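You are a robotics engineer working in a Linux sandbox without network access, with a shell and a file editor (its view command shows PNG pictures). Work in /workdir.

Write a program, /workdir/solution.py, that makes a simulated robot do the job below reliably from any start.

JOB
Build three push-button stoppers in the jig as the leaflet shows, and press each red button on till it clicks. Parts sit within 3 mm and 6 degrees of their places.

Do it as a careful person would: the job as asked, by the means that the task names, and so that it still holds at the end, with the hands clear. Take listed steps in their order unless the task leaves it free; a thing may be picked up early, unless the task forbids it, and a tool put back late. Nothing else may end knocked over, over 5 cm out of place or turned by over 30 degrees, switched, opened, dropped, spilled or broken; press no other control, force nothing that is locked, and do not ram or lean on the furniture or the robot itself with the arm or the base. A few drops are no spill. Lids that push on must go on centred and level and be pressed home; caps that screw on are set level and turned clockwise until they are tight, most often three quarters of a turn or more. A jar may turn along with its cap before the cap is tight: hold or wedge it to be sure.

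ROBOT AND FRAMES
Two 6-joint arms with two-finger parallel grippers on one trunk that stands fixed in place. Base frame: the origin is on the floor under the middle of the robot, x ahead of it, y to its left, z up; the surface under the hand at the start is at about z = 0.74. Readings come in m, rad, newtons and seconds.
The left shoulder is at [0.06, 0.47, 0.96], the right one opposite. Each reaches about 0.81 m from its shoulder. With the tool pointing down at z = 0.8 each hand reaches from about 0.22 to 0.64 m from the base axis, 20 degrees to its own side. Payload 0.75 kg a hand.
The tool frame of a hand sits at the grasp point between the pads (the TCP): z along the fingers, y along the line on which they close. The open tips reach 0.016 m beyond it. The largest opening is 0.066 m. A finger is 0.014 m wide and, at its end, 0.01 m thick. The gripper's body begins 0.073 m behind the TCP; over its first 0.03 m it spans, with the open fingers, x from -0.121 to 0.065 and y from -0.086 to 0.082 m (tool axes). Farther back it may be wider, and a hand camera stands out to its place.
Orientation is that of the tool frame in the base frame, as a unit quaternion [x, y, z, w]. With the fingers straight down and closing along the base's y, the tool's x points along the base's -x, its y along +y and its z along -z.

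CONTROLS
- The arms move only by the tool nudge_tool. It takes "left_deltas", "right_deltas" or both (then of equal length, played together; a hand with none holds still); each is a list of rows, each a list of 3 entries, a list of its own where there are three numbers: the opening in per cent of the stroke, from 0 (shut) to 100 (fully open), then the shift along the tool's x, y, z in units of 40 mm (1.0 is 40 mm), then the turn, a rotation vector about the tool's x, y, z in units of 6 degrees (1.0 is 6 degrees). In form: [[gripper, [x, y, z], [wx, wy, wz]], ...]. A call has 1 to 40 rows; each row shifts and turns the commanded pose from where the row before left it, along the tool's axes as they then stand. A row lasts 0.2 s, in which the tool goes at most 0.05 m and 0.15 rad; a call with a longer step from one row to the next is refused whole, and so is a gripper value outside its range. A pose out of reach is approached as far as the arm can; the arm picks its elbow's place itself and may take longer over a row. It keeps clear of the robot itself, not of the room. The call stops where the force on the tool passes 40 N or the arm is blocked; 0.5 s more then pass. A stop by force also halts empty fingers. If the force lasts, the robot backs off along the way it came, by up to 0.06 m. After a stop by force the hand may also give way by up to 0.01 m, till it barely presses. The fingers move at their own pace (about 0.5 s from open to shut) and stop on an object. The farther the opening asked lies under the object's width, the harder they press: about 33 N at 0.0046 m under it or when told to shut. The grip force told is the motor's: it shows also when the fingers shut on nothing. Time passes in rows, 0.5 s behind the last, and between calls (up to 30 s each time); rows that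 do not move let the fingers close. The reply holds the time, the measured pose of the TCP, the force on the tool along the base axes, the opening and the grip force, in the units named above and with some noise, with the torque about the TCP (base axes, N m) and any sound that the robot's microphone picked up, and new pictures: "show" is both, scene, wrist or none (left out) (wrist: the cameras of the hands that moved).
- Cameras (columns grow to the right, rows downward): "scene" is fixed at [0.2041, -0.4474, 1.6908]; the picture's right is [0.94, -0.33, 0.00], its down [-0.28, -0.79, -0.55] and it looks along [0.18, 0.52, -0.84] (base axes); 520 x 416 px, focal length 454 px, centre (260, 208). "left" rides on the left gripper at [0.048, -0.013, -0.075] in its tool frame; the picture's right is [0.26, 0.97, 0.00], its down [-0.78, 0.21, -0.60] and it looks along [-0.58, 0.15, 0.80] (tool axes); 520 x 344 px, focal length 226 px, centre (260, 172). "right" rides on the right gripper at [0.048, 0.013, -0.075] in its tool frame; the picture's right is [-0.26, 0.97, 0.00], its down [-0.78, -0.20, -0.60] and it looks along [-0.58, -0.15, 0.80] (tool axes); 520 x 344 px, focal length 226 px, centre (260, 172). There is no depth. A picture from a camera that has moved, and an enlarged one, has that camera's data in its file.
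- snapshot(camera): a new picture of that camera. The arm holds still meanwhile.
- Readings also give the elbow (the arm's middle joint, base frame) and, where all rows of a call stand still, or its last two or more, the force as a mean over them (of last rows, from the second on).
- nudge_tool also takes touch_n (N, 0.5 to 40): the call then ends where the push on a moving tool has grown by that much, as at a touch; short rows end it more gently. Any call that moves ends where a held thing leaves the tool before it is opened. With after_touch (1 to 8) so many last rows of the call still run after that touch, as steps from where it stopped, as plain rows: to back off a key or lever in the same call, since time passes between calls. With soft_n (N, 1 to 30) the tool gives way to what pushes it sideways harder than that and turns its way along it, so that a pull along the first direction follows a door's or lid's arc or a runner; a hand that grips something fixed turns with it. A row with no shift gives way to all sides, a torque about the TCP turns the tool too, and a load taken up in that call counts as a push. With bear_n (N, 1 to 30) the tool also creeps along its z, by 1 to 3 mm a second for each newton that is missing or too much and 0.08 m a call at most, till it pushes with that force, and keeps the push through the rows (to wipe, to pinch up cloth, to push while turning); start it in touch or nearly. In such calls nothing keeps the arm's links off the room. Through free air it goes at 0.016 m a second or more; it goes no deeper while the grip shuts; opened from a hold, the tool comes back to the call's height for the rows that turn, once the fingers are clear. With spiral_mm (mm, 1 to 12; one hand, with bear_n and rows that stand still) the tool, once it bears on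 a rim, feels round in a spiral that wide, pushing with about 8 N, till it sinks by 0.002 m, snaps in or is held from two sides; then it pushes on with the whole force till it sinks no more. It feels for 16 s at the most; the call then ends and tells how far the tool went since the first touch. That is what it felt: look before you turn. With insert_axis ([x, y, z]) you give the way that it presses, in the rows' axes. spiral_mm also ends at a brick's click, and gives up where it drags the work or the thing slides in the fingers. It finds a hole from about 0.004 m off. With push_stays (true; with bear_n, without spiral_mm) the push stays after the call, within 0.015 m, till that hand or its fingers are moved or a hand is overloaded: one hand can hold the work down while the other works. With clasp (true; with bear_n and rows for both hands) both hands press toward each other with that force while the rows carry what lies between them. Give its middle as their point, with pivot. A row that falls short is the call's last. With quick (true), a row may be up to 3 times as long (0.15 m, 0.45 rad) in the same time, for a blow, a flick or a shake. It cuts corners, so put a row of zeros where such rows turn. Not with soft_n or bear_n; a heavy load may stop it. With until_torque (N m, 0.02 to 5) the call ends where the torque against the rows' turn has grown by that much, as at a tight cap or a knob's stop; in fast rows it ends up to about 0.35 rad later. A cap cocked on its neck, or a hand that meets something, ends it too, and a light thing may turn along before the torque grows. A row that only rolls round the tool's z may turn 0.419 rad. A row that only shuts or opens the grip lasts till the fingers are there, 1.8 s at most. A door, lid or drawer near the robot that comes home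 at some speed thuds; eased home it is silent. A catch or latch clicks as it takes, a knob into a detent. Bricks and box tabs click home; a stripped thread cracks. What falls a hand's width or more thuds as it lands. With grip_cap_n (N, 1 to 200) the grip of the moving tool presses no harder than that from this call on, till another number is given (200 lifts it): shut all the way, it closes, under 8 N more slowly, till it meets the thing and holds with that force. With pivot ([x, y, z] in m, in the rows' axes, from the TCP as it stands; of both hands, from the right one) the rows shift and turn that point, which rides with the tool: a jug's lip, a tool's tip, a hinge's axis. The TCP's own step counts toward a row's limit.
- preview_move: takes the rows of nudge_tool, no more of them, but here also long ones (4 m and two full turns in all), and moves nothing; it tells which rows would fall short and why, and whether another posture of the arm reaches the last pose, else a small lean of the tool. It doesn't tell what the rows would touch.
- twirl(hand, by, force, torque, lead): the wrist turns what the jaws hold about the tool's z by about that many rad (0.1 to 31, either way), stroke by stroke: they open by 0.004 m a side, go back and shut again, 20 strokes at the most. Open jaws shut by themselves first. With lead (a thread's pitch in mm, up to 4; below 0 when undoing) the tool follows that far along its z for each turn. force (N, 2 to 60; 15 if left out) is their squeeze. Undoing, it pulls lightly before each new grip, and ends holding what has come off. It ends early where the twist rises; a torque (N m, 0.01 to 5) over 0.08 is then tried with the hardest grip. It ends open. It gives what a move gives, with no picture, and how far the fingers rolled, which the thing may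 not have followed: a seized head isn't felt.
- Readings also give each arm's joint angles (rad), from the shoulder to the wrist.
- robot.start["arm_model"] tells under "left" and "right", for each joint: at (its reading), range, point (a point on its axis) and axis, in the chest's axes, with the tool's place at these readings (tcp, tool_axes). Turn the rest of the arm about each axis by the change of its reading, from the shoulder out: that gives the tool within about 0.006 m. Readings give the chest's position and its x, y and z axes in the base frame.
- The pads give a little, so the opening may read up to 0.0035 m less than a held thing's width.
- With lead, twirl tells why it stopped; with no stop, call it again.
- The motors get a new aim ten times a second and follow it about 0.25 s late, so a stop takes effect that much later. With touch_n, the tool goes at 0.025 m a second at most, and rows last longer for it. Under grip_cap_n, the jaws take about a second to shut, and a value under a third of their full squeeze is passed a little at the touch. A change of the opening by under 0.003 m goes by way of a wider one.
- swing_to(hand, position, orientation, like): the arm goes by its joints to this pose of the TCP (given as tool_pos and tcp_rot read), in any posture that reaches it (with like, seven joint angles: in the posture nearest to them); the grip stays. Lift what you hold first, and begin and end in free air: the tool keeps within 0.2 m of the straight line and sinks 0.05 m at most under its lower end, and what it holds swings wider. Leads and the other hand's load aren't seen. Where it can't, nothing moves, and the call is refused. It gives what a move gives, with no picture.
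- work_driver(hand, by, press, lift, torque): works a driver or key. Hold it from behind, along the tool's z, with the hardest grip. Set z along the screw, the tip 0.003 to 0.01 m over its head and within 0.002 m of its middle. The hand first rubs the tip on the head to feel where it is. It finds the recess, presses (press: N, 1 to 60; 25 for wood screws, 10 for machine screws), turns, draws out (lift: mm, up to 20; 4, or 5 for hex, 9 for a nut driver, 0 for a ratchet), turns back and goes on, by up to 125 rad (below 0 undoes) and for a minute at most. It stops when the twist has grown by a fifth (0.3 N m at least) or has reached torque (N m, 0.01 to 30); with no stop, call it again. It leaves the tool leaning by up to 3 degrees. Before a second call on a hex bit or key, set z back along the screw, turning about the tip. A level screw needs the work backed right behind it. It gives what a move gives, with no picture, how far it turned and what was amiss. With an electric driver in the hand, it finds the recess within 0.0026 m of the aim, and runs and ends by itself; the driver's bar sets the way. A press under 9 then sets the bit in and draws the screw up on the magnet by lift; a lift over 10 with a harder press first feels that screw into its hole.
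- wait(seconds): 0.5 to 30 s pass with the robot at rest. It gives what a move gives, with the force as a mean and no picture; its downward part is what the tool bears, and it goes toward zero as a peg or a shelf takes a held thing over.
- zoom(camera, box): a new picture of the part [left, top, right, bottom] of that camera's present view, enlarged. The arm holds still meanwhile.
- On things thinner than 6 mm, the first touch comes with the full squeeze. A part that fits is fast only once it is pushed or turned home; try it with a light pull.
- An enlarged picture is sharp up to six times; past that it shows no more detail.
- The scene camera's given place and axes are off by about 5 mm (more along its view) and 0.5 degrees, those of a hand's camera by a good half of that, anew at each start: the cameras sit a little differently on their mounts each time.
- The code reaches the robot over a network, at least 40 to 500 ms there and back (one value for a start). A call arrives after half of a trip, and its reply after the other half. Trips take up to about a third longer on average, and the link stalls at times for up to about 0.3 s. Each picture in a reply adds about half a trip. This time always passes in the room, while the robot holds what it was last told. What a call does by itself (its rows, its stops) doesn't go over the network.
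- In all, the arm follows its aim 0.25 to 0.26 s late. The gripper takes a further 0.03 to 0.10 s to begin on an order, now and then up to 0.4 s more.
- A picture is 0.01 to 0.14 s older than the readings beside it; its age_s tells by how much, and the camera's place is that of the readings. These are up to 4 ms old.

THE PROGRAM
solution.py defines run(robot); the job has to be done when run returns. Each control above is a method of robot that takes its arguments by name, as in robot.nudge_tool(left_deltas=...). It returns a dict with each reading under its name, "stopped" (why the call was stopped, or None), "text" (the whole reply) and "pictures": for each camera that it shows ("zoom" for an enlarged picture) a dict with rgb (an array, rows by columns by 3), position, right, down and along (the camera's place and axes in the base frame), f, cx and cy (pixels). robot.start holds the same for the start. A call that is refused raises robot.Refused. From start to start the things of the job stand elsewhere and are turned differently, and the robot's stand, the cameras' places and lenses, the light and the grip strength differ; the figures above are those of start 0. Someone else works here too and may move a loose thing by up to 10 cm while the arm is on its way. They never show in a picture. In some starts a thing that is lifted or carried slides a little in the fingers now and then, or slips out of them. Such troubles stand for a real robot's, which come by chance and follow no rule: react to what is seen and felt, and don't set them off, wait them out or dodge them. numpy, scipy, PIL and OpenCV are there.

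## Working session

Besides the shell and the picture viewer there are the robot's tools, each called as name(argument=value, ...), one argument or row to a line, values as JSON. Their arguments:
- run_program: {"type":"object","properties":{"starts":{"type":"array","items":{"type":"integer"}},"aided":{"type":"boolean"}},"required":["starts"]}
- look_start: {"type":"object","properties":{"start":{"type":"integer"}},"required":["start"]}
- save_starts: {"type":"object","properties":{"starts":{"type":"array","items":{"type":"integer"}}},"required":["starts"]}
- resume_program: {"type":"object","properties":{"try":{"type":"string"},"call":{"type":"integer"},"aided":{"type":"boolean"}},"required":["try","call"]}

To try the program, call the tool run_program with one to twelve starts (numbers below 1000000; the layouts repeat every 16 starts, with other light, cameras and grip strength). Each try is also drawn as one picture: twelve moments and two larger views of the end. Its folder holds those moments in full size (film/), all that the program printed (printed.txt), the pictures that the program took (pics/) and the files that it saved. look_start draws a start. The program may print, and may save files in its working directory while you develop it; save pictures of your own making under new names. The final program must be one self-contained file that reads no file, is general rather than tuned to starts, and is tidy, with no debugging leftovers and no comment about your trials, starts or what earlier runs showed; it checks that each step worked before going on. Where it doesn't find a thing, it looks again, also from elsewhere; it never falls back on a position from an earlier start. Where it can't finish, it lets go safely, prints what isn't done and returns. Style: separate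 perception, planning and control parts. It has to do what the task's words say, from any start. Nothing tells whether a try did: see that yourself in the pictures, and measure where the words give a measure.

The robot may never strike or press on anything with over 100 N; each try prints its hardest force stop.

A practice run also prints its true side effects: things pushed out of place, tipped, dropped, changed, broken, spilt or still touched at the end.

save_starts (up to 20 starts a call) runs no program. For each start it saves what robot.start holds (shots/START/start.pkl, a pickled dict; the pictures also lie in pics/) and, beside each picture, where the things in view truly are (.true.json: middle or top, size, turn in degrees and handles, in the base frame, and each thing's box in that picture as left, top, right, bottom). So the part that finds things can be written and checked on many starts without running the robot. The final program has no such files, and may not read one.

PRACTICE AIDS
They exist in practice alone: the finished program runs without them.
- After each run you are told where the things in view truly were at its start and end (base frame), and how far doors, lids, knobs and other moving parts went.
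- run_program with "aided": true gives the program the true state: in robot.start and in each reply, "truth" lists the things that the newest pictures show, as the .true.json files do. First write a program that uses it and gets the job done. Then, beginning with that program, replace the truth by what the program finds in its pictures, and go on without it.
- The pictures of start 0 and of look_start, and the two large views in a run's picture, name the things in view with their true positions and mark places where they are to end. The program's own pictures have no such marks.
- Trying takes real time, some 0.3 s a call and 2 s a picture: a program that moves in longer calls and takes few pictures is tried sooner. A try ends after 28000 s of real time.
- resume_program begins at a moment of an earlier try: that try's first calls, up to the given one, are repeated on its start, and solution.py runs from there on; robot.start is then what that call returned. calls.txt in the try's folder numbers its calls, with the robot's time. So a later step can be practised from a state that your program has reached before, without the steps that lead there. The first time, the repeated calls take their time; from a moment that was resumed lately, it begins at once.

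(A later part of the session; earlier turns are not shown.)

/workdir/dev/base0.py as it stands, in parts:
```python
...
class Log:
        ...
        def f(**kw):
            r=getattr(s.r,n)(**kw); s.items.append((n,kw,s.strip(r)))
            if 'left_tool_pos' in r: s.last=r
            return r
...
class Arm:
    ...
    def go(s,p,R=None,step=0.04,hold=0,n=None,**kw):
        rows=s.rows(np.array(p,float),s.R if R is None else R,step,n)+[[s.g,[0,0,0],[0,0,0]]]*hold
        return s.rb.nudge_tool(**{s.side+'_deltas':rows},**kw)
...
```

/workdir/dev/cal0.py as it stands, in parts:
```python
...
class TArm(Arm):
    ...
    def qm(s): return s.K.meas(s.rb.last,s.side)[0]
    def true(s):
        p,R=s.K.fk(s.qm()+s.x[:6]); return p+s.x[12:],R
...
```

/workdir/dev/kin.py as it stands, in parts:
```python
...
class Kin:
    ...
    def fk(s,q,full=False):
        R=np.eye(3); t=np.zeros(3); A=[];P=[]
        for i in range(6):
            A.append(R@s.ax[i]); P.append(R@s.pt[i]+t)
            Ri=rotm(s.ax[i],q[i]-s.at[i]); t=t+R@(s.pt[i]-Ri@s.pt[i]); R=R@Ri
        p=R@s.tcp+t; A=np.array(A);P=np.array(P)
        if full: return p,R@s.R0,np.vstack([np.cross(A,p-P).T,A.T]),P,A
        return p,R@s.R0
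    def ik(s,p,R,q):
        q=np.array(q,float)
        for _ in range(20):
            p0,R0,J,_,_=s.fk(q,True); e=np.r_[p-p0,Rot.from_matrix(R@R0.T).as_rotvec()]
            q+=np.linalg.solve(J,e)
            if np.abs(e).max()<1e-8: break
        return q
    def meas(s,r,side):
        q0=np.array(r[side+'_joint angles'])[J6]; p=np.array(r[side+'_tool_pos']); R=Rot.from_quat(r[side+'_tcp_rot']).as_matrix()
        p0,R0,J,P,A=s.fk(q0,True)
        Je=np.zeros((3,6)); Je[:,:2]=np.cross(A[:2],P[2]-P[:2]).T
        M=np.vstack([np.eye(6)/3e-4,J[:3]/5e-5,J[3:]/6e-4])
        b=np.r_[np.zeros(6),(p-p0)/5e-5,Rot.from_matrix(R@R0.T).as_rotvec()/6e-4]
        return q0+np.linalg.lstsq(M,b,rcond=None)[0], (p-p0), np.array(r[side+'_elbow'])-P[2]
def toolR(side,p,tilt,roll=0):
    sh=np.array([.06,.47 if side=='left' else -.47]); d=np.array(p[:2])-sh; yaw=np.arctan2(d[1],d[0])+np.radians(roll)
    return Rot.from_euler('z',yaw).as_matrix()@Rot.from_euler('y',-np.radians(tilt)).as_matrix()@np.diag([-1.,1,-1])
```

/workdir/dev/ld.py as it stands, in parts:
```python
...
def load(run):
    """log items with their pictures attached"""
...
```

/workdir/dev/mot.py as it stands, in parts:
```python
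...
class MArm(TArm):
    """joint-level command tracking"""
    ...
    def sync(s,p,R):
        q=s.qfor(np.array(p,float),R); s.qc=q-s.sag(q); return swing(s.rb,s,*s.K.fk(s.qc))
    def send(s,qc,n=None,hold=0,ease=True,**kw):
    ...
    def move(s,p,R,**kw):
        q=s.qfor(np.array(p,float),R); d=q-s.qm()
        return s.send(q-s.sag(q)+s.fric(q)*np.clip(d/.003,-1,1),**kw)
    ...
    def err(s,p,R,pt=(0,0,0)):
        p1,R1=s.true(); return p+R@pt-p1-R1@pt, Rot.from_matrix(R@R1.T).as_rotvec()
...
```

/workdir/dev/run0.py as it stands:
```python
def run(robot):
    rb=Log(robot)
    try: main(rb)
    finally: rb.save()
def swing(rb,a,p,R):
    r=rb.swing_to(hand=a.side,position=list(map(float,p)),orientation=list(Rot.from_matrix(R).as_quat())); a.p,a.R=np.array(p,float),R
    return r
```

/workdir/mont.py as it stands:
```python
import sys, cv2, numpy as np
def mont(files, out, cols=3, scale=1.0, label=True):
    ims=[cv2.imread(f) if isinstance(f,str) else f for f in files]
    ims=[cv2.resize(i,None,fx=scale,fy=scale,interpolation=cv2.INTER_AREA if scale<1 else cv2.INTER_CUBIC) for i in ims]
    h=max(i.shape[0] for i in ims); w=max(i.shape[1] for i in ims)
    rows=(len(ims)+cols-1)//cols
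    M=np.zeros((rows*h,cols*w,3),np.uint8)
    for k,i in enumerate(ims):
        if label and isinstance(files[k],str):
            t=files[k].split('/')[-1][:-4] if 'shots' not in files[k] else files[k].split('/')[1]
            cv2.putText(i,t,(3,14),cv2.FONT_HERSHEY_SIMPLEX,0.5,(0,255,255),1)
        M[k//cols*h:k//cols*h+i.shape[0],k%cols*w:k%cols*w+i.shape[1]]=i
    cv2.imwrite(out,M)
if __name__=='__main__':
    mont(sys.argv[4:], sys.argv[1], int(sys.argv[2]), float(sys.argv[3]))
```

```bash
cd /workdir && head -50 runs/010_start0/printed.txt; python3 mont.py tmp/a.png 4 .75 $(ls runs/010_start0/pics/*zoom*.png)
```

```text
{'name': 'stopper valve', 'centre': [0.337, 0.426, 0.765], 'size': [0.041, 0.041, 0.051], 'yaw': 36.0, 'tilt': 0, 'foot_top_z': [0.74, 0.791]}
    at err [-1.4  0.2  0.3] F [ 0.  -0.5  3.4] w 0.0238  
    shut err [-1.1  0.1  0.9] F [1.3 1.3 2.6] w 0.007  
held valve rel [ -4.    0.  101.7] tilt 0 intool [ 2.9 -0.9 11. ] w 0.007 21.4
    z20 err [-0.3 -0.2 -0.4] F [-5.3  7.5  2. ] w 0.007  
    z15 err [-0.2  0.9 -1.1] F [-4.6  5.1  2.4] w 0.007  
    z12 err [-0.6  1.5 -2.8] F [-2.6  1.4  3.7] w 0.007  
    z10 err [-0.6  1.3 -4.5] F [-6.   5.5  5.3] w 0.007  
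down valve rel [ 0.  -1.  15.7] tilt 0 intool [ 1.7 -0.2 11.4] w 0.007 21.9
left valve rel [ 0.   0.  13.7] tilt 0 intool [ 3.1 -0.7 69.9] w 0.0162 0.0
    at err [ 0.5 -0.2 -0.2] F [-5.   2.2  4.2] w 0.033  
    shut err [ 0.5  1.2 -0.2] F [-5.9  2.2  6.1] w 0.0153  
held seal rel [-1.   1.  97.4] tilt 0 intool [-0.6  0.1 15.3] w 0.0153 12.4
    z65 err [-0.1  0.6 -1.4] F [ 1.8 -0.8  3.7] w 0.0153  
    z59 err [-1.6  1.6 -5.7] F [ 0.5 -1.8  7.6] w 0.0153  
    z50 err [ -1.9   3.1 -14.3] F [-0.1  0.1 15.6] w 0.0153  
    z30 err [ -8.1  10.6 -30.8] F [-2.3  2.5 22.1] w 0.0153  
    z18 err [ -9.   11.6 -41.2] F [-1.2  0.2 30.3] w 0.0153  
down seal rel [ 11.  -13.   59.4] tilt 2 intool [-1.1  0.6 15. ] w 0.0153 12.3
left seal rel [ 1.   0.  18.4] tilt 0 intool [ 6.5  0.9 73.6] w 0.0255 0.0
    at err [-5.2  1.9 13.7] F [-5.   4.5  4.1] w 0.0653  
    shut err [-4.9  3.  13.8] F [-4.4  2.4  4.6] w 0.0571  
held body rel [-11.    8.   97.1] tilt 0 intool [ 6.  -0.4  2.7] w 0.0571 12.3
    z65 err [ 3.8 -4.2 -1.6] F [-2.8  4.4  2.2] w 0.0571  
    z58 err [ 2.9 -3.1 -1.9] F [-3.1  3.3  2.9] w 0.0571  
    z50 err [ 2.6 -2.6 -0.8] F [-3.6  3.8  1.5] w 0.0571  
    z40 err [ 0.8 -0.6 -5. ] F [ 1.  -2.1  3.1] w 0.057  
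    z30 err [ -0.6   1.5 -11.1] F [-3.3  3.4  9.3] w 0.057  
    z20 err [ 0.3  0.3 -2.5] F [0.1 0.  3.2] w 0.0562  
    z16 err [ 0.3  0.3 -3.4] F [-0.3 -0.8  3.4] w 0.0562  
down body rel [-4.   5.  35.2] tilt 1 intool [6.3 0.6 1.2] w 0.0562 14.3
left body rel [ 0.  -1.  21.2] tilt 0 intool [ 6.9  0.  75.4] w 0.0661 0.0
    at err [0.8 0.7 0.3] F [-2.7 -4.2  4.6] w 0.0316  
    shut err [-0.3  0.8  0.5] F [-2.5 -3.3  2.7] w 0.0144  
held spring rel [-2. -2. 98.] tilt 1 intool [ 1.5 -0.  11.5] w 0.0144 12.8
    z66 err [ 0.6 -0.8 -1.1] F [1.6 2.9 3.8] w 0.0144  
    z58 err [ 0.3 -0.9 -2.1] F [1.9 2.  3.4] w 0.0144  
    z50 err [ 0.5 -0.5 -0.7] F [2.9 2.7 3.4] w 0.0144  
    z40 err [1.3 0.9 1.3] F [ -8.  -10.1   2.1] w 0.0144  
    z32 err [-0.3 -0.9 -1.7] F [-0.4 -0.8  3.6] w 0.0144  
down spring rel [ 0.  0. 35.] tilt 0 intool [ 1.9 -0.3 11.2] w 0.0144 13.0
left spring rel [-3. -5. 72.] tilt 1 intool [ 2.7 -0.5 10.1] w 0.0186 0.0
    at err [ -6.3  -3.1 -20.5] F [-9.7 -7.2 31.2] w 0.0208  
    shut err [ -8.1  -4.3 -18. ] F [-6.5 -3.5 22.4] w 0.0145  
held button rel [1. 0. 0.] tilt 0 intool [ 29.1  -0.2 106.1] w 0.0145 12.5
    z66 err [ 1.4  0.3 -0.6] F [1.5 3.4 3.2] w 0.0145  
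    z62 err [ 0.6 -0.2 -4.4] F [-11.4 -14.2   4.8] w 0.0145  
    z59 err [-1. -2. -7.] F [1.7 3.8 5.9] w 0.0145  
    z56 err [ 1.1 -0.1 -0.6] F [-1.2 -1.5  2.3] w 0.0145  
down button rel [ -89. -201.    0.] tilt 0 intool [220.3 -49.8  -7.9] w 0.0145 12.5
```

View /workdir/tmp/a.png

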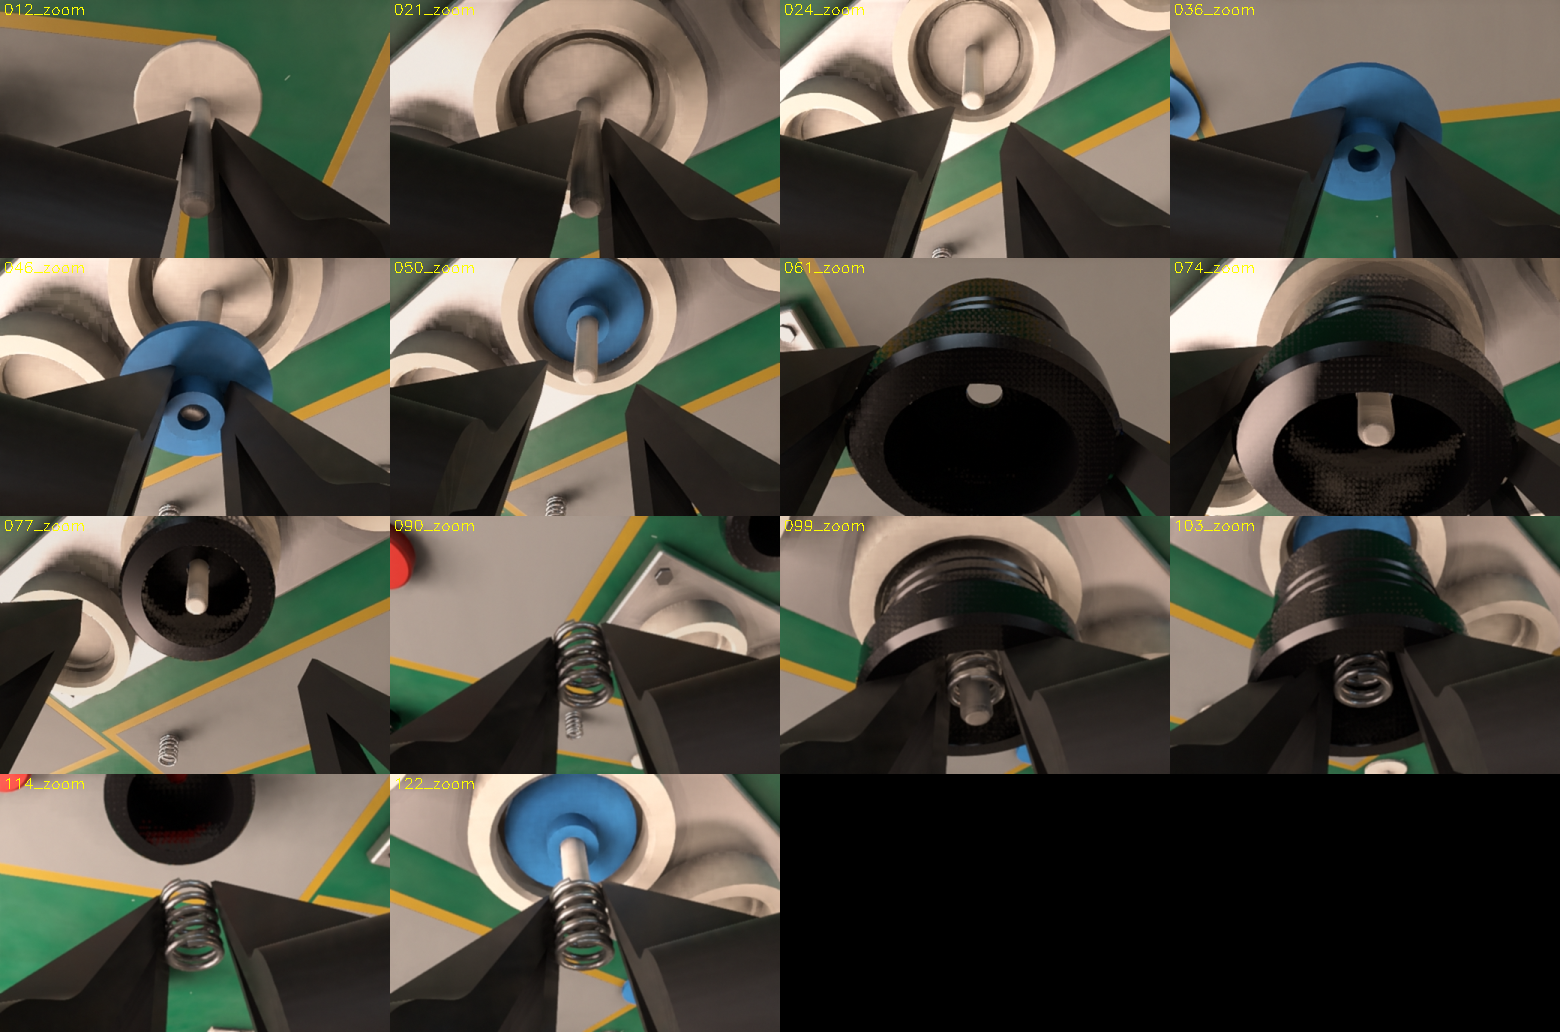

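```bash
cd /workdir && cat > tmp/h2.py <<'EOF'
import pickle,sys,numpy as np
sys.path.insert(0,'dev')
from kin import *
np.set_printoptions(precision=1,suppress=True,linewidth=220,formatter={'float':lambda v:'%6.1f'%v})
run=sys.argv[1]; L=pickle.load(open(run+'/log.pkl','rb')); st=L[0][2]; side=sys.argv[2]; K=Kin(st,side); p=None
for i,(n,kw,r) in enumerate(L):
    if n=='swing_to' and kw['hand']==side: p=np.array(kw['position']); R=Rot.from_quat(kw['orientation']).as_matrix()
    elif n=='nudge_tool' and side+'_deltas' in kw and p is not None:
        for g,d,w in kw[side+'_deltas']: p=p+R@np.array(d)*.04; R=R@Rot.from_rotvec(np.radians(6)*np.array(w)).as_matrix()
    else: continue
    q=K.meas(r,side)[0]; qc=K.ik(p,R,q); pm,Rm=K.fk(q)
    extra=[l for l in r['text'].split('\n') if not l.startswith(('left','right','chest','clock'))]
    if int(sys.argv[3])<=i<int(sys.argv[4]): print(i,'%.1f'%r['clock'],'cmd',p*1e3,'off',(pm-p)*1e3,'lag',(q-qc)*1e3,'F',np.array(r[side+'_force']),extra or '')
EOF
python3 tmp/h2.py runs/010_start0 left 34 82 | cut -c1-260
```

```text
34 55.5 cmd [ 440.1   35.7  817.3] off [   0.1   -0.8    7.8] lag [   1.0   -8.9   -9.9   -0.8   17.2    3.4] F [  -0.1    0.1   15.6] 
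35 57.1 cmd [ 441.1   36.2  797.3] off [   5.4   -8.7   24.5] lag [   3.2  -32.7  -17.3   -0.9   -0.2    2.8] F [  -2.3    2.5   22.1] 
36 58.8 cmd [ 441.5   36.3  785.3] off [   5.9   -9.8   34.9] lag [   3.7  -50.1  -19.4   -0.6   12.1   -9.2] F [  -1.2    0.2   30.3] 
38 61.0 cmd [ 441.5   36.3  785.3] off [   5.3   -8.9   36.6] lag [   3.2  -53.9  -18.6    0.1   19.4   -9.0] F [  -4.7    5.4   -0.1] 
39 62.6 cmd [ 443.9   33.0  861.1] off [  -9.0    8.6  -22.8] lag [   1.9  -54.3  186.9    0.4 -174.6  -12.7] F [   7.7  -10.2   -3.5] 
41 63.9 cmd [ 441.1   35.2  881.0] off [ -11.9   12.7  -28.0] lag [   0.6  -67.1  223.8    1.6 -185.4  -13.1] F [  -1.1    0.0   -5.0] 
42 66.8 cmd [ 412.5  276.6  888.7] off [  -6.4    6.5  -28.0] lag [ -25.0    5.3  113.3   55.5 -168.6  -77.2] F [   7.7   -5.0   -2.5] 
43 68.5 cmd [ 414.3  271.7  813.4] off [  -0.7    4.2  -19.8] lag [ -25.9   18.6   73.1   71.5 -153.6  -89.4] F [  -2.2    0.5    2.8] 
44 69.9 cmd [ 413.6  272.1  791.1] off [   0.1    3.0  -19.8] lag [ -23.7   25.4   64.6   77.9 -154.6  -96.6] F [  -2.2    1.5    3.8] 
45 71.4 cmd [ 414.8  271.5  785.9] off [  -0.6    3.4  -21.5] lag [ -21.4   31.7   62.1   69.4 -153.0  -89.3] F [  -5.0    4.5    4.1] 
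46 73.9 cmd [ 414.8  271.5  785.9] off [  -0.9    2.4  -21.6] lag [ -20.9   32.3   61.3   79.5 -152.7  -96.5] F [  -4.4    2.4    4.6] 
47 75.3 cmd [ 416.1  270.7  811.5] off [  -2.1    3.5  -27.5] lag [ -21.0   41.0   70.4   69.3 -164.4  -87.5] F [   6.6   -3.1   -5.6] 
48 77.0 cmd [ 413.5  272.1  892.0] off [ -10.5   10.0  -31.2] lag [ -27.5    1.5  129.8   54.6 -169.9  -79.3] F [  -1.2   -0.2   -6.8] 
50 80.1 cmd [ 439.8   33.4  888.6] off [  -7.3   13.9  -13.1] lag [  -7.6 -102.7  240.2    4.0 -197.7  -14.9] F [ -10.1   12.5   -0.1] 
51 81.5 cmd [ 439.5   32.6  865.5] off [  -4.3    9.5   -7.6] lag [  -4.5  -88.3  198.9   -2.1 -180.5  -14.8] F [  -1.5    1.8    1.6] 
52 83.0 cmd [ 441.3   33.7  853.5] off [  -6.4    8.0   -8.3] lag [   0.2  -77.8  182.0   -2.9 -163.1  -14.8] F [  -2.8    4.4    2.2] 
53 84.5 cmd [ 441.9   34.0  846.5] off [  -6.0    6.6   -8.0] lag [   0.4  -73.7  174.4   -0.1 -162.3  -14.8] F [  -3.1    3.3    2.9] 
54 86.4 cmd [ 442.1   34.0  838.5] off [  -5.9    6.2   -9.2] lag [   0.2  -66.5  165.6    1.5 -157.3  -15.0] F [  -3.6    3.8    1.5] 
55 87.9 cmd [ 442.3   33.9  828.4] off [  -4.3    4.3   -4.9] lag [  -0.2  -69.2  158.0    3.1 -158.1  -15.2] F [   1.0   -2.1    3.1] 
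56 89.3 cmd [ 442.4   33.7  818.4] off [  -3.0    2.4    1.3] lag [   0.2  -75.4  150.5    3.5 -155.1  -14.9] F [  -3.3    3.4    9.3] 
57 90.8 cmd [ 442.9   33.9  808.4] off [  -4.4    3.3   -7.3] lag [   1.3  -58.6  148.5    2.4 -157.5  -15.0] F [   0.1    0.0    3.2] 
58 92.2 cmd [ 442.9   33.8  804.4] off [  -4.3    3.5   -6.5] lag [   1.8  -59.0  146.7   -0.1 -154.3  -15.0] F [  -0.3   -0.8    3.4] 
60 93.9 cmd [ 442.9   33.8  804.4] off [  -3.8    3.1   -6.7] lag [   1.7  -59.0  148.0   -0.2 -159.8  -15.0] F [   1.2   -1.4    3.4] 
61 95.3 cmd [ 443.4   32.8  878.7] off [  -8.9    8.9  -21.7] lag [   0.5  -66.6  204.3    3.5 -185.4  -14.9] F [  10.9  -12.7   -2.0] 
63 96.6 cmd [ 441.4   35.2  898.6] off [ -11.5   13.3  -28.3] lag [  -0.6  -77.4  241.5    0.8 -193.7  -14.7] F [  -0.5   -0.2   -5.1] 
64 100.3 cmd [ 298.8  347.8  954.6] off [  -5.8   11.4  -32.4] lag [ -57.1  -23.0  144.4   44.6 -181.9 -100.9] F [   6.7   -4.8    0.2] 
```

```bash
cd /workdir
cat dev/base0.py dev/kin.py dev/run0.py dev/cal0.py dev/mot.py dev/sk0.py > solution.py && cat >> solution.py <<'EOF'
def main(rb):
    a=MArm(rb,'left'); b=MArm(rb,'right'); b.sync([.3,-.35,.95],toolR('right',[.3,-.35],0))
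    p=np.array([.44,.08,.86]); R=toolR('left',p,8)
    def test(name,f,n=14):
        a.sync(p+[0,0,.02],R); a.move(p,R); Q=[];P=[]
        for k in range(n):
            f(k); Q.append(a.qm()); P.append(a.true()[0])
        Q=np.array(Q)*1e3;P=np.array(P)*1e3
        print(name,'dq',np.diff(Q,axis=0).std(0).round(1),'xy sd',P.std(0).round(2),'t',rb.last['clock']); print('   x',(P[:,0]-440).round(1));print('   y',(P[:,1]-80).round(1));print('   z',(P[:,2]-860).round(1))
    N=lambda rows,**kw: rb.nudge_tool(left_deltas=rows,**kw)
    zero=lambda g:[g,[0,0,0],[0,0,0]]
    test('zero',lambda k:N([zero(100)]*2),8)
    test('tiny',lambda k:N([[100,[0,0,.0003],[0,0,0]]]*2))
    test('swing same',lambda k:swing(rb,a,a.p,a.R))
    test('swing down',lambda k:swing(rb,a,a.p-[0,0,.002],a.R))
    test('rows down',lambda k:a.go(a.p-[0,0,.002],n=1))
    test('rows down slow',lambda k:a.go(a.p-[0,0,.002],n=8))
    test('touch down',lambda k:a.go(a.p-[0,0,.002],n=2,touch_n=20))
    test('grip',lambda k:N([zero(100-10*(k%2))]*2),8)
    test('other arm',lambda k:b.go(b.p+[0,0,.002],n=2),8)
    test('bear',lambda k:N([zero(100)],bear_n=2),3)
    print(rb.last['text'][:200])
EOF
```

```text
(no output)
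```

run_program(
  starts=[0],
  aided=true,
)

```text
start 0: the program ran to its end; ended at 152 s after 132 calls; force stops 0; side effects: none; picture: runs/011_start0/film.png
truly, at the start (base frame, m): stopper valve middle [0.337, 0.426, 0.765], turned 36.0 degrees; valve seal middle [0.517, 0.176, 0.746], turned -111.0 degrees; stopper body middle [0.41, 0.278, 0.76], turned 9.0 degrees; button spring middle [0.396, -0.154, 0.751], turned -143.0 degrees; stopper valve middle [0.608, 0.211, 0.765], turned -72.0 degrees; valve seal middle [0.664, 0.324, 0.746], turned 94.0 degrees; stopper body middle [0.345, -0.078, 0.76], turned -3.0 degrees; button spring middle [0.558, -0.066, 0.751], turned 16.0 degrees; stopper valve middle [0.603, 0.054, 0.765], turned 33.0 degrees; valve seal middle [0.494, 0.297, 0.746], turned -173.0 degrees; stopper body middle [0.623, -0.222, 0.76], turned 177.0 degrees; button spring middle [0.394, -0.239, 0.751], turned -16.0 degrees; push button middle [0.351, -0.161, 0.746], turned -99.0 degrees; push button middle [0.461, -0.225, 0.746], turned 172.0 degrees; push button middle [0.474, -0.301, 0.746], turned -73.0 degrees
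truly, at the end (base frame, m): stopper valve middle [0.337, 0.426, 0.765], turned 36.0 degrees; valve seal middle [0.517, 0.176, 0.746], turned -111.0 degrees; stopper body middle [0.41, 0.278, 0.76], turned 9.0 degrees; button spring middle [0.396, -0.154, 0.751], turned -143.0 degrees; stopper valve middle [0.608, 0.211, 0.765], turned -72.0 degrees; valve seal middle [0.664, 0.324, 0.746], turned 94.0 degrees; stopper body middle [0.345, -0.078, 0.76], turned -3.0 degrees; button spring middle [0.558, -0.066, 0.751], turned 16.0 degrees; stopper valve middle [0.603, 0.054, 0.765], turned 33.0 degrees; valve seal middle [0.494, 0.297, 0.746], turned -173.0 degrees; stopper body middle [0.623, -0.222, 0.76], turned 177.0 degrees; button spring middle [0.394, -0.239, 0.751], turned -16.0 degrees; push button middle [0.351, -0.161, 0.746], turned -99.0 degrees; push button middle [0.461, -0.225, 0.746], turned 172.0 degrees; push button middle [0.474, -0.301, 0.746], turned -73.0 degrees; leaflet middle [0.834, 0.094, 0.873], turned -93.0 degrees
.5 -0.5 -0.6 -0.6 -0.6 -0.6 -0.6]
   y [-0.4 -0.1 -0.   0.   0.1  0.2  0.3  0.5  0.7  0.7  0.8  0.8  0.8  0.9]
   z [-0.3 -0.6 -0.9 -1.1 -1.4 -1.6 -1.9 -2.2 -2.3 -2.5 -2.5 -2.7 -2.9 -3. ]
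swing same dq [0.1 0.2 0.4 0.1 0.3 0. ] xy sd [0.23 0.31 0.8 ] t 44.0
   x [-0.   0.  -0.1 -0.2 -0.3 -0.4 -0.5 -0.4 -0.5 -0.5 -0.5 -0.7 -0.7 -0.7]
   y [-0.2  0.   0.2  0.3  0.4  0.4  0.5  0.5  0.5  0.5  0.7  0.8  0.9  0.9]
   z [ 0.6  0.4  0.1 -0.1 -0.4 -0.6 -0.8 -0.9 -1.1 -1.2 -1.4 -1.7 -1.9 -2. ]
swing down dq [0.2 1.4 2.2 0.6 1.5 0.1] xy sd [0.21 0.17 8.11] t 58.4
   x [ 0.2  0.5  0.3  0.5 -0.   0.1  0.3  0.3 -0.   0.2 -0.2 -0.1 -0.   0. ]
   y [ 0.  -0.2  0.  -0.3  0.2 -0.  -0.1 -0.5  0.  -0.1 -0.  -0.2  0.  -0.3]
   z [ -1.4  -3.4  -5.   -7.6  -9.3 -10.8 -13.8 -15.5 -17.8 -19.6 -21.5 -23.5 -25.5 -27. ]
rows down dq [0.3 1.5 2.3 0.1 1.7 0.1] xy sd [0.4  0.31 8.31] t 72.5
   x [ 0.6  0.8  0.7  0.3  0.2  0.3  0.3  0.   0.1 -0.1 -0.3  0.1 -0.6 -0.5]
   y [-0.7 -0.5 -0.8 -0.4 -0.5 -0.5 -0.6 -0.  -0.4 -0.2 -0.2 -0.3  0.3  0.2]
   z [ -1.5  -3.2  -4.   -7.   -8.8 -12.7 -14.3 -16.3 -17.6 -20.1 -21.7 -23.4 -25.5 -27.6]
rows down slow dq [0.2 1.9 0.9 0.2 1.8 0.5] xy sd [0.45 0.35 6.98] t 106.2
   x [-0.1 -0.1  0.2  0.2  0.3  0.6  0.3  0.3  0.3  1.   1.1  1.   1.4  1. ]
   y [-0.5 -0.7 -0.7 -0.6 -0.7 -1.  -0.8 -0.7 -0.7 -1.4 -1.5 -1.4 -1.5 -1.2]
   z [ -0.5  -2.8  -6.8  -7.3  -8.2  -9.8 -11.3 -14.5 -16.  -17.2 -18.8 -20.2 -21.9 -24. ]
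touch down dq [0.4 1.6 2.4 0.2 1.7 0.1] xy sd [0.32 0.3  8.1 ] t 123.2
   x [ 0.4  0.5  0.1 -0.5  0.1 -0.3 -0.2 -0.4  0.  -0.4 -0.5 -0.1  0.3 -0.3]
   y [-0.2 -0.3  0.6  0.6  0.2  0.7  0.5  0.6  0.5  0.6  0.6  0.2  0.1  0.3]
   z [ -1.8  -3.9  -6.1  -8.7 -10.1 -11.9 -13.3 -16.1 -18.9 -20.5 -22.  -23.8 -25.8 -28.2]
grip dq [0.3 1.7 0.5 3.4 4.9 0.2] xy sd [0.78 0.77 1.41] t 136.5
   x [ 0.8  0.3 -1.   0.4  1.2  1.2  1.4  1.5]
   y [-0.6 -0.7  1.5  0.4  1.4  0.7  1.   0.3]
   z [ 0.  -0.2 -3.3 -3.1 -3.3 -3.3 -3.4 -3.4]
other arm dq [0.2 0.5 0.8 0.1 0.6 0. ] xy sd [0.15 0.38 0.6 ] t 147.0
   x [-1.  -1.  -1.1 -1.2 -1.2 -1.3 -1.3 -1.4]
   y [-0.1 -0.4 -0.2 -0.1  0.4  0.5  0.6  0.6]
   z [-0.  -0.5 -0.8 -1.  -1.2 -1.5 -1.7 -1.9]
bear dq [0.1 0.8 0.  0.1 0.  0. ] xy sd [0.1  0.09 0.62] t 151.8
   x [0.8 1.  1. ]
   y [-0.4 -0.6 -0.7]
   z [-1.1 -1.4 -2.5]
clock: 151.8
left_tool_pos: [0.4399, 0.0767, 0.8578]
left_tcp_rot: [0.388, 0.918, -0.034, 0.076]
left_force: [0.8, -0.5, 3.2]
left_torque: [0.1, 0.13, 0.05]
left_grip_width: 0.066
left_gripper_force:
```

```bash
cd /workdir && cat dev/base0.py dev/kin.py dev/run0.py dev/cal0.py dev/mot.py dev/sk0.py > solution.py && cat >> solution.py <<'EOF'
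def glide(a,p,R,z0,dz=.002,k=3,gr=.7,n=1):
    """descend from z0 above p, steering"""
    E=[]
    for h in np.arange(z0-dz,-.0001,-dz):
        q=a.qm(); e,w=a.err(p+[0,0,h+dz],R); J=a.K.fk(q+a.x[:6],True)[2]
        t=J[:3,0]/np.linalg.norm(J[:3,0]); et=e@t/np.linalg.norm(J[:3,0]); er=e-t*(e@t); er[2]=0
        A=np.vstack([J[:3,[1,2,4]],(J[3:,1]@J[3:,[1,2,4]])[None]*.2])
        d=np.linalg.lstsq(A,np.r_[gr*er+[0,0,-dz+.3*min(e[2],.002)],0],rcond=None)[0]
        qc=a.qc.copy(); qc[[1,2,4]]+=d; qc[0]=q[0]-.001+et+np.clip(k*et,-.004,.004)
        a.send(qc,n=n,ease=False); e=a.err(p+[0,0,h],R)[0]; E.append([e@t,e@np.cross([0,0,1],t),e[2]])
    return np.array(E)*1e3
def main(rb):
    a=MArm(rb,'left'); b=MArm(rb,'right'); b.sync([.3,-.35,.95],toolR('right',[.3,-.35],0))
    p=np.array([.44,.08,.86]); R=toolR('left',p,8); a.sync(p,R); rng=np.random.default_rng(1)
    L=[]
    for d in [1]*9+[0]*3+[-1]*16+[0]*3:
        qc=a.qc.copy(); qc[0]+=d*1e-3; q0=a.qm(); a.send(qc,n=1); L.append([(a.qm()-q0)[0],(a.qm()-qc)[0]])
    print((np.array(L).T*1e3).round(1))
    for i in range(9):
        p=np.array([.44,rng.uniform(.0,.13),.82]); R=toolR('left',p,rng.uniform(8,18))
        a.move(p+rng.uniform(-.05,.05,3)*[1,1,0]+[-.03,.03,.07],R); a.move(p+[0,0,.04],R); a.move(p+[0,0,.02],R,n=6)
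        E=glide(a,p,R,.02,k=[2,4,8][i%3],n=1+i//3); print('t',E[:,0].round(1),'r',E[:,1].round(1),'z',E[-3:,2].round(1))
EOF
```

```text
(no output)
```

run_program(
  starts=[0],
  aided=true,
)

```text
start 0: the program ran to its end; ended at 172 s after 150 calls; force stops 0; side effects: none; picture: runs/012_start0/film.png
truly, at the start (base frame, m): stopper valve middle [0.337, 0.426, 0.765], turned 36.0 degrees; valve seal middle [0.517, 0.176, 0.746], turned -111.0 degrees; stopper body middle [0.41, 0.278, 0.76], turned 9.0 degrees; button spring middle [0.396, -0.154, 0.751], turned -143.0 degrees; stopper valve middle [0.608, 0.211, 0.765], turned -72.0 degrees; valve seal middle [0.664, 0.324, 0.746], turned 94.0 degrees; stopper body middle [0.345, -0.078, 0.76], turned -3.0 degrees; button spring middle [0.558, -0.066, 0.751], turned 16.0 degrees; stopper valve middle [0.603, 0.054, 0.765], turned 33.0 degrees; valve seal middle [0.494, 0.297, 0.746], turned -173.0 degrees; stopper body middle [0.623, -0.222, 0.76], turned 177.0 degrees; button spring middle [0.394, -0.239, 0.751], turned -16.0 degrees; push button middle [0.351, -0.161, 0.746], turned -99.0 degrees; push button middle [0.461, -0.225, 0.746], turned 172.0 degrees; push button middle [0.474, -0.301, 0.746], turned -73.0 degrees
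truly, at the end (base frame, m): stopper valve middle [0.337, 0.426, 0.765], turned 36.0 degrees; valve seal middle [0.517, 0.176, 0.746], turned -111.0 degrees; stopper body middle [0.41, 0.278, 0.76], turned 9.0 degrees; button spring middle [0.396, -0.154, 0.751], turned -143.0 degrees; stopper valve middle [0.608, 0.211, 0.765], turned -72.0 degrees; valve seal middle [0.664, 0.324, 0.746], turned 94.0 degrees; stopper body middle [0.345, -0.078, 0.76], turned -3.0 degrees; button spring middle [0.558, -0.066, 0.751], turned 16.0 degrees; stopper valve middle [0.603, 0.054, 0.765], turned 33.0 degrees; valve seal middle [0.494, 0.297, 0.746], turned -173.0 degrees; stopper body middle [0.623, -0.222, 0.76], turned 177.0 degrees; button spring middle [0.394, -0.239, 0.751], turned -16.0 degrees; push button middle [0.351, -0.161, 0.746], turned -99.0 degrees; push button middle [0.461, -0.225, 0.746], turned 172.0 degrees; push button middle [0.474, -0.301, 0.746], turned -73.0 degrees; leaflet middle [0.834, 0.094, 0.873], turned -93.0 degrees
[[-0.  -0.   2.   0.1  1.7  2.6 -0.   2.2  0.1  0.   0.1  0.1  0.1  0.4 -0.1 -0.1  0.1 -0.2 -0.  -0.4 -0.6 -2.1 -0.4 -1.  -2.4 -1.2 -0.3 -1.2 -0.2 -0.1  0. ]
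 [-3.5 -4.5 -3.6 -4.5 -3.8 -2.2 -3.2 -1.9 -2.9 -2.9 -2.8 -2.7 -1.6 -0.1  0.8  1.6  2.7  3.5  4.5  5.1  5.5  4.3  4.9  4.9  3.5  3.2  3.9  3.7  3.5  3.4  3.4]]
t [-0.7 -0.1  0.3  0.4  0.2  0.3  0.3  0.2  0.3  0.2] r [ 0.8  0.9  0.7  1.3  1.8  1.6  0.8 -0.2 -1.  -1.9] z [ 1.8  0.2 -1. ]
t [0.3 0.3 0.4 0.2 0.2 0.1 0.  0.4 0.2 0.4] r [0.9 0.5 0.4 0.6 0.3 0.8 0.9 0.5 1.4 1.3] z [1.1 2.1 2.2]
t [0.4 0.3 0.2 0.2 0.2 0.2 0.2 0.2 0.3 0.1] r [-1.5  0.8  0.3  0.2 -0.  -0.3 -0.3 -0.3 -0.  -0.2] z [-0.1 -0.5  0.3]
t [1.6 1.5 1.4 1.2 1.3 1.2 1.1 1.1 1.  0.8] r [ 0.  -0.  -0.2 -0.4 -0.3  1.3  1.3  2.   2.3  1.2] z [2.2 3.8 2.6]
t [0.  0.2 0.3 0.1 0.2 0.1 0.1 0.  0.  0.3] r [-0.2 -0.5 -0.3  0.3  0.9  0.7  1.2  1.1  1.6  1.7] z [1.1 2.9 2.8]
t [1.2 0.9 0.7 0.8 1.  0.7 0.6 0.6 0.6 0.7] r [ 0.2  0.7  1.4  1.   1.4  2.   1.7  0.1 -0.5 -1.2] z [ 2.5  1.1 -0.1]
t [0.1 0.2 0.  0.1 0.  0.1 0.2 0.2 0.2 0. ] r [ 0.2  0.1  0.3 -0.1  0.3  0.7  1.2  2.2  2.2  0.5] z [4.6 4.7 3.8]
t [ 0.2 -0.3 -0.5  0.9  1.   0.9  1.   1.   1.   0.6] r [ 0.2 -0.1  0.   0.2 -0.1 -0.5  0.2  0.4 -0.3 -0.6] z [ 0.4 -0.3 -1.1]
t [ 0.3  0.2  0.   0.1 -0.   0.1  0.1  0.2 -0.1 -0.2] r [ 0.1  0.1  0.2  0.4  1.2  1.6  1.5  2.2  0.8 -0.5] z [4.  3.8 3.4]
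```

```bash
cd /workdir && python3 tmp/h2.py runs/012_start0 left 112 152 | cut -c1-200
```

```text
112 121.0 cmd [ 423.8  121.9  906.5] off [  -3.1    0.2  -15.9] lag [   3.4   29.3    4.3    2.0   -3.6   -1.6] F [   8.5   -9.7   -2.1] 
113 122.5 cmd [ 440.7   59.9  870.1] off [  -3.3    7.8   -9.2] lag [  -6.0    1.3   26.1    2.6    1.2   -7.0] F [  -9.8   11.4   -0.2] 
114 124.3 cmd [ 439.6   61.6  846.5] off [  -0.1    2.5   -4.4] lag [  -2.7    5.2    5.0   -0.9   -1.0   -2.8] F [   1.7   -0.8    3.1] 
115 125.6 cmd [ 440.6   63.0  844.0] off [  -1.7    1.5   -4.8] lag [   0.6    4.9    6.8   -0.9   -2.0   -2.8] F [   1.7   -1.8    3.3] 
116 126.8 cmd [ 440.8   63.0  841.8] off [  -1.7    1.6   -5.4] lag [   0.1    6.0    6.9    0.5   -2.6   -3.1] F [   1.8   -1.6    3.7] 
117 128.1 cmd [ 440.9   62.9  839.8] off [  -2.0    1.7   -5.5] lag [   0.2    6.5    5.8    1.1    0.3   -2.6] F [  -0.9    0.3    3.1] 
118 129.4 cmd [ 441.3   63.0  837.9] off [  -2.1    1.4   -4.3] lag [   0.8    3.7    7.5    0.8   -1.4   -2.6] F [   1.8   -1.6    2.7] 
119 130.6 cmd [ 441.1   62.9  835.5] off [  -2.3    1.8   -4.6] lag [   0.5    2.9    9.7    0.9   -3.0   -2.6] F [   0.1   -2.2    4.0] 
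120 131.9 cmd [ 441.4   62.8  833.4] off [  -2.8    2.1   -5.4] lag [   0.7    2.8   12.9    1.0   -5.0   -2.7] F [   1.2   -1.8    4.2] 
121 133.1 cmd [ 441.7   62.4  831.6] off [  -3.3    3.0   -5.1] lag [   0.4    0.1   16.9    0.9   -4.7   -2.7] F [  -1.1    0.8    3.7] 
122 134.4 cmd [ 442.1   61.6  829.6] off [  -4.3    4.5   -9.7] lag [  -0.1    6.7   19.8    0.8   -5.0   -2.7] F [  -6.7    6.5    2.3] 
123 135.7 cmd [ 443.1   60.5  828.2] off [  -5.3    5.6  -10.5] lag [  -0.2    4.8   25.9    0.8   -6.1   -2.7] F [  -9.6   10.2    0.6] 
124 136.9 cmd [ 444.1   59.4  826.8] off [  -5.3    5.3  -10.2] lag [   0.1    4.4   25.5    1.1   -6.1   -2.7] F [  -9.6   10.8    1.5] 
125 138.8 cmd [ 415.0  143.3  905.2] off [  -2.7   -0.6  -14.7] lag [   4.5   33.0   -4.4    0.9    4.6   -2.1] F [   9.4   -8.0   -1.7] 
126 140.2 cmd [ 442.6  111.9  869.2] off [  -4.4    6.4  -10.0] lag [  -1.6    5.6   23.2   -5.0   -1.7   -4.6] F [  -9.0    9.1    0.8] 
127 142.2 cmd [ 440.2  114.6  845.4] off [  -1.4    3.0   -6.1] lag [  -1.4   10.4    1.4   -3.2    7.0    4.1] F [  -1.9    2.2    2.3] 
128 143.4 cmd [ 439.9  113.4  843.7] off [  -0.8    3.6   -5.3] lag [  -3.5    5.8    8.0   -1.5   -1.5    1.0] F [   1.3   -1.4    3.3] 
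129 144.6 cmd [ 440.9  114.3  841.7] off [  -2.0    2.2   -5.3] lag [  -0.6    5.9    7.6    0.5   -1.6   -1.2] F [   0.7    0.0    4.0] 
130 145.9 cmd [ 442.5  116.0  839.7] off [  -3.7    0.4   -4.6] lag [   3.6    5.0    6.4    2.3    1.3   -4.2] F [   0.4   -2.8    3.4] 
131 147.2 cmd [ 443.1  116.7  837.4] off [  -3.6    0.8   -5.8] lag [   2.4    7.9    5.2    3.9    2.1   -7.8] F [  -0.6   -0.2    3.5] 
132 148.4 cmd [ 440.7  113.9  835.6] off [  -0.9    3.5   -5.6] lag [  -4.9    7.9    5.0    3.8    1.6   -7.9] F [   0.6    0.1    3.2] 
133 149.6 cmd [ 440.7  114.0  833.7] off [  -0.6    3.1   -5.5] lag [  -4.7    8.8    2.8    3.6    2.5   -6.2] F [   1.5   -0.7    3.2] 
134 150.9 cmd [ 440.4  114.2  831.8] off [  -0.8    3.5   -5.8] lag [  -5.0    8.7    4.2    3.5    2.0   -6.2] F [   0.8    0.4    3.2] 
135 152.2 cmd [ 440.5  114.1  829.9] off [  -1.0    3.7   -5.9] lag [  -5.0    8.5    4.8    3.5    2.6   -6.2] F [  -0.5    0.9    3.0] 
136 153.4 cmd [ 440.7  113.9  828.0] off [  -0.7    3.5   -5.3] lag [  -5.0    7.6    4.6    3.6    1.6   -6.2] F [   0.3    0.8    4.2] 
137 154.7 cmd [ 440.6  114.0  825.9] off [  -0.7    2.9   -4.5] lag [  -4.3    6.5    3.5    3.9    1.8   -6.2] F [   2.5   -0.7    3.0] 
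138 156.3 cmd [ 418.9   83.3  908.1] off [  -1.8    4.3  -19.7] lag [  -3.4   33.9    4.7    1.3    4.3   -5.0] F [   6.6   -6.3   -3.8] 
139 157.6 cmd [ 444.4   78.1  870.4] off [  -6.7    4.9  -11.5] lag [   2.8    5.5   26.0   -1.2   -2.8    1.4] F [  -8.8    8.4    1.1] 
140 159.4 cmd [ 440.0   78.7  846.4] off [   0.1    3.1   -6.1] lag [  -4.4    9.3    3.1    1.4    0.1   -7.0] F [   0.0    2.3    3.1] 
141 160.7 cmd [ 439.5   78.4  844.6] off [  -0.4    2.8   -6.3] lag [  -3.1   10.2    1.8    0.1    2.7   -5.6] F [   0.6    1.1    3.6] 
142 161.9 cmd [ 439.5   78.2  842.8] off [  -0.4    2.9   -5.0] lag [  -3.2    7.2    2.5   -0.3    3.6   -3.9] F [   0.9   -0.4    2.4] 
143 163.2 cmd [ 440.0   78.5  840.5] off [  -1.0    2.6   -5.3] lag [  -1.8    7.2    3.8   -0.4    2.2   -3.8] F [   2.0   -1.4    3.2] 
144 164.4 cmd [ 441.1   79.4  838.4] off [  -2.2    1.9   -5.6] lag [   0.6    7.0    5.3   -0.5    1.4   -3.9] F [   1.5   -2.0    3.7] 
145 165.7 cmd [ 440.6   78.5  836.5] off [  -2.4    3.3   -7.1] lag [  -1.0    9.0    6.0   -0.2    4.3   -3.8] F [  -1.2    1.9    3.5] 
146 166.9 cmd [ 442.0   78.7  834.9] off [  -4.0    3.4   -8.7] lag [   0.9    9.6   10.1   -0.3    3.0   -3.7] F [  -4.4    3.3    2.9] 
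147 168.2 cmd [ 442.0   77.2  833.5] off [  -4.0    4.9   -8.8] lag [  -1.0    7.6   14.2   -0.3    2.6   -3.7] F [  -3.8    4.7    3.7] 
148 169.4 cmd [ 442.8   76.4  832.2] off [  -5.2    6.2  -11.3] lag [  -1.1    9.2   19.3   -0.4    1.5   -4.0] F [  -8.3    8.9    2.8] 
149 170.7 cmd [ 443.7   75.0  830.8] off [  -5.2    6.4  -11.7] lag [  -1.3    9.9   19.5   -0.3    1.0   -4.0] F [  -8.9    8.5    2.6] 
150 171.9 cmd [ 445.5   76.0  829.4] off [  -6.2    4.4  -11.9] lag [   2.1   12.0   16.5    1.7    1.1   -3.9] F [  -7.6    9.2    1.9] 
```

```bash
cd /workdir && cat > tmp/lagfit.py <<'EOF'
import pickle,sys,numpy as np,glob
sys.path.insert(0,'dev')
from kin import *
np.set_printoptions(precision=1,suppress=True,linewidth=220,formatter={'float':lambda v:'%6.1f'%v})
def data(run,side):
    L=pickle.load(open(run+'/log.pkl','rb')); st=L[0][2]; K=Kin(st,side); p=None; q0=None; D=[]
    for i,(n,kw,r) in enumerate(L):
        if n=='swing_to' and kw['hand']==side: p=np.array(kw['position']); R=Rot.from_quat(kw['orientation']).as_matrix()
        elif n=='nudge_tool' and side+'_deltas' in kw and p is not None:
            for g,d,w in kw[side+'_deltas']: p=p+R@np.array(d)*.04; R=R@Rot.from_rotvec(np.radians(6)*np.array(w)).as_matrix()
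        else: continue
        q=K.meas(r,side)[0]; qc=K.ik(p,R,q); pm,Rm,J,P,A=K.fk(q,True)
        if q0 is not None and np.abs(q-qc).max()<.06:
            h=lambda X,j: -np.cross(A[j],X-P[j])[2]
            D.append(dict(lag=q-qc,dq=q-q0,h=np.array([[h(X,j) for X in (P[2],P[4],P[4]+Rm[:,2]*.1,P[4]+Rm[:,0]*.05)] for j in range(6)]),sw=n=='swing_to'))
        q0=q
    return D
for runs,side in ((['005_start0','008_start0','009_start0','012_start0','006_start0','007_start0'],'left'),(['005_start0','004_start0','008_start0','007_start0'],'right'),(['005_start5'],'left'),(['005_start5'],'right')):
    D=sum((data('runs/'+r,side) for r in runs),[]); print(runs[0],side,len(D))
    for j in range(6):
        S=[d for d in D if abs(d['dq'][j])>.02]
        if len(S)<5: continue
        y=np.array([d['lag'][j] for d in S])*1e3; sg=np.sign([d['dq'][j] for d in S]); H=np.array([d['h'][j] for d in S])
        X=np.c_[np.ones(len(S)),-sg] if j in(0,5) else np.c_[H[:,2],-sg,-sg*abs(H[:,2])] if j in (1,2) else np.c_[H[:,2],H[:,3],-sg]
        from scipy.optimize import least_squares
        o=least_squares(lambda c:X@c-y,np.zeros(X.shape[1]),loss='soft_l1',f_scale=2); print('  ',j,len(S),o.x,'mad',1.48*np.median(abs(o.fun)).round(1),'hrange',H[:,2].min().round(2),H[:,2].max().round(2))
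EOF
python3 tmp/lagfit.py
```

```text
005_start0 left 335
   0 58 [   0.1    3.9] mad 2.2199999999999998 hrange 0.0 0.0
   1 93 [  41.2    1.9   24.0] mad 2.664 hrange 0.27 0.59
   2 83 [  33.9   13.2  -10.4] mad 5.18 hrange 0.2 0.32
   3 31 [  98.4    8.6    1.0] mad 2.812 hrange -0.04 0.04
   4 94 [  62.5    7.4    2.0] mad 5.476 hrange -0.01 0.08
   5 52 [  -1.1    3.6] mad 4.736 hrange -0.0 0.0
005_start0 right 564
   0 23 [   0.9    3.8] mad 2.664 hrange -0.0 -0.0
   1 34 [  40.6    5.7   12.2] mad 7.547999999999999 hrange 0.24 0.61
   2 36 [  20.8   20.8  -46.2] mad 10.508 hrange 0.22 0.33
   3 23 [ 149.2 -149.4    0.4] mad 4.8839999999999995 hrange -0.03 0.03
   4 36 [-360.4 -467.5    1.4] mad 14.8 hrange -0.01 0.05
   5 22 [   2.3    6.9] mad 7.547999999999999 hrange -0.0 0.0
005_start5 left 44
   0 22 [   0.6    4.3] mad 1.776 hrange 0.0 0.0
   1 22 [  41.5   11.7   -1.2] mad 2.664 hrange 0.34 0.56
   2 23 [  35.1  -18.3   86.5] mad 4.144 hrange 0.27 0.31
   3 19 [-165.9 -151.4    2.1] mad 2.664 hrange -0.04 0.04
   4 23 [ 121.5   67.4    2.8] mad 2.368 hrange 0.0 0.06
   5 19 [  -1.4    6.5] mad 3.2560000000000002 hrange -0.0 0.0
005_start5 right 38
   0 16 [   1.4    2.3] mad 1.924 hrange 0.0 0.0
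   1 17 [  43.0   -1.6   25.1] mad 2.812 hrange 0.24 0.59
   2 17 [  33.5  -51.0  181.6] mad 3.848 hrange 0.29 0.33
   3 14 [  59.4   38.1    3.3] mad 5.476 hrange -0.03 0.03
   4 16 [  -2.2   19.8    1.9] mad 1.184 hrange -0.0 0.06
   5 14 [   4.7    2.8] mad 2.072 hrange -0.0 0.0
```

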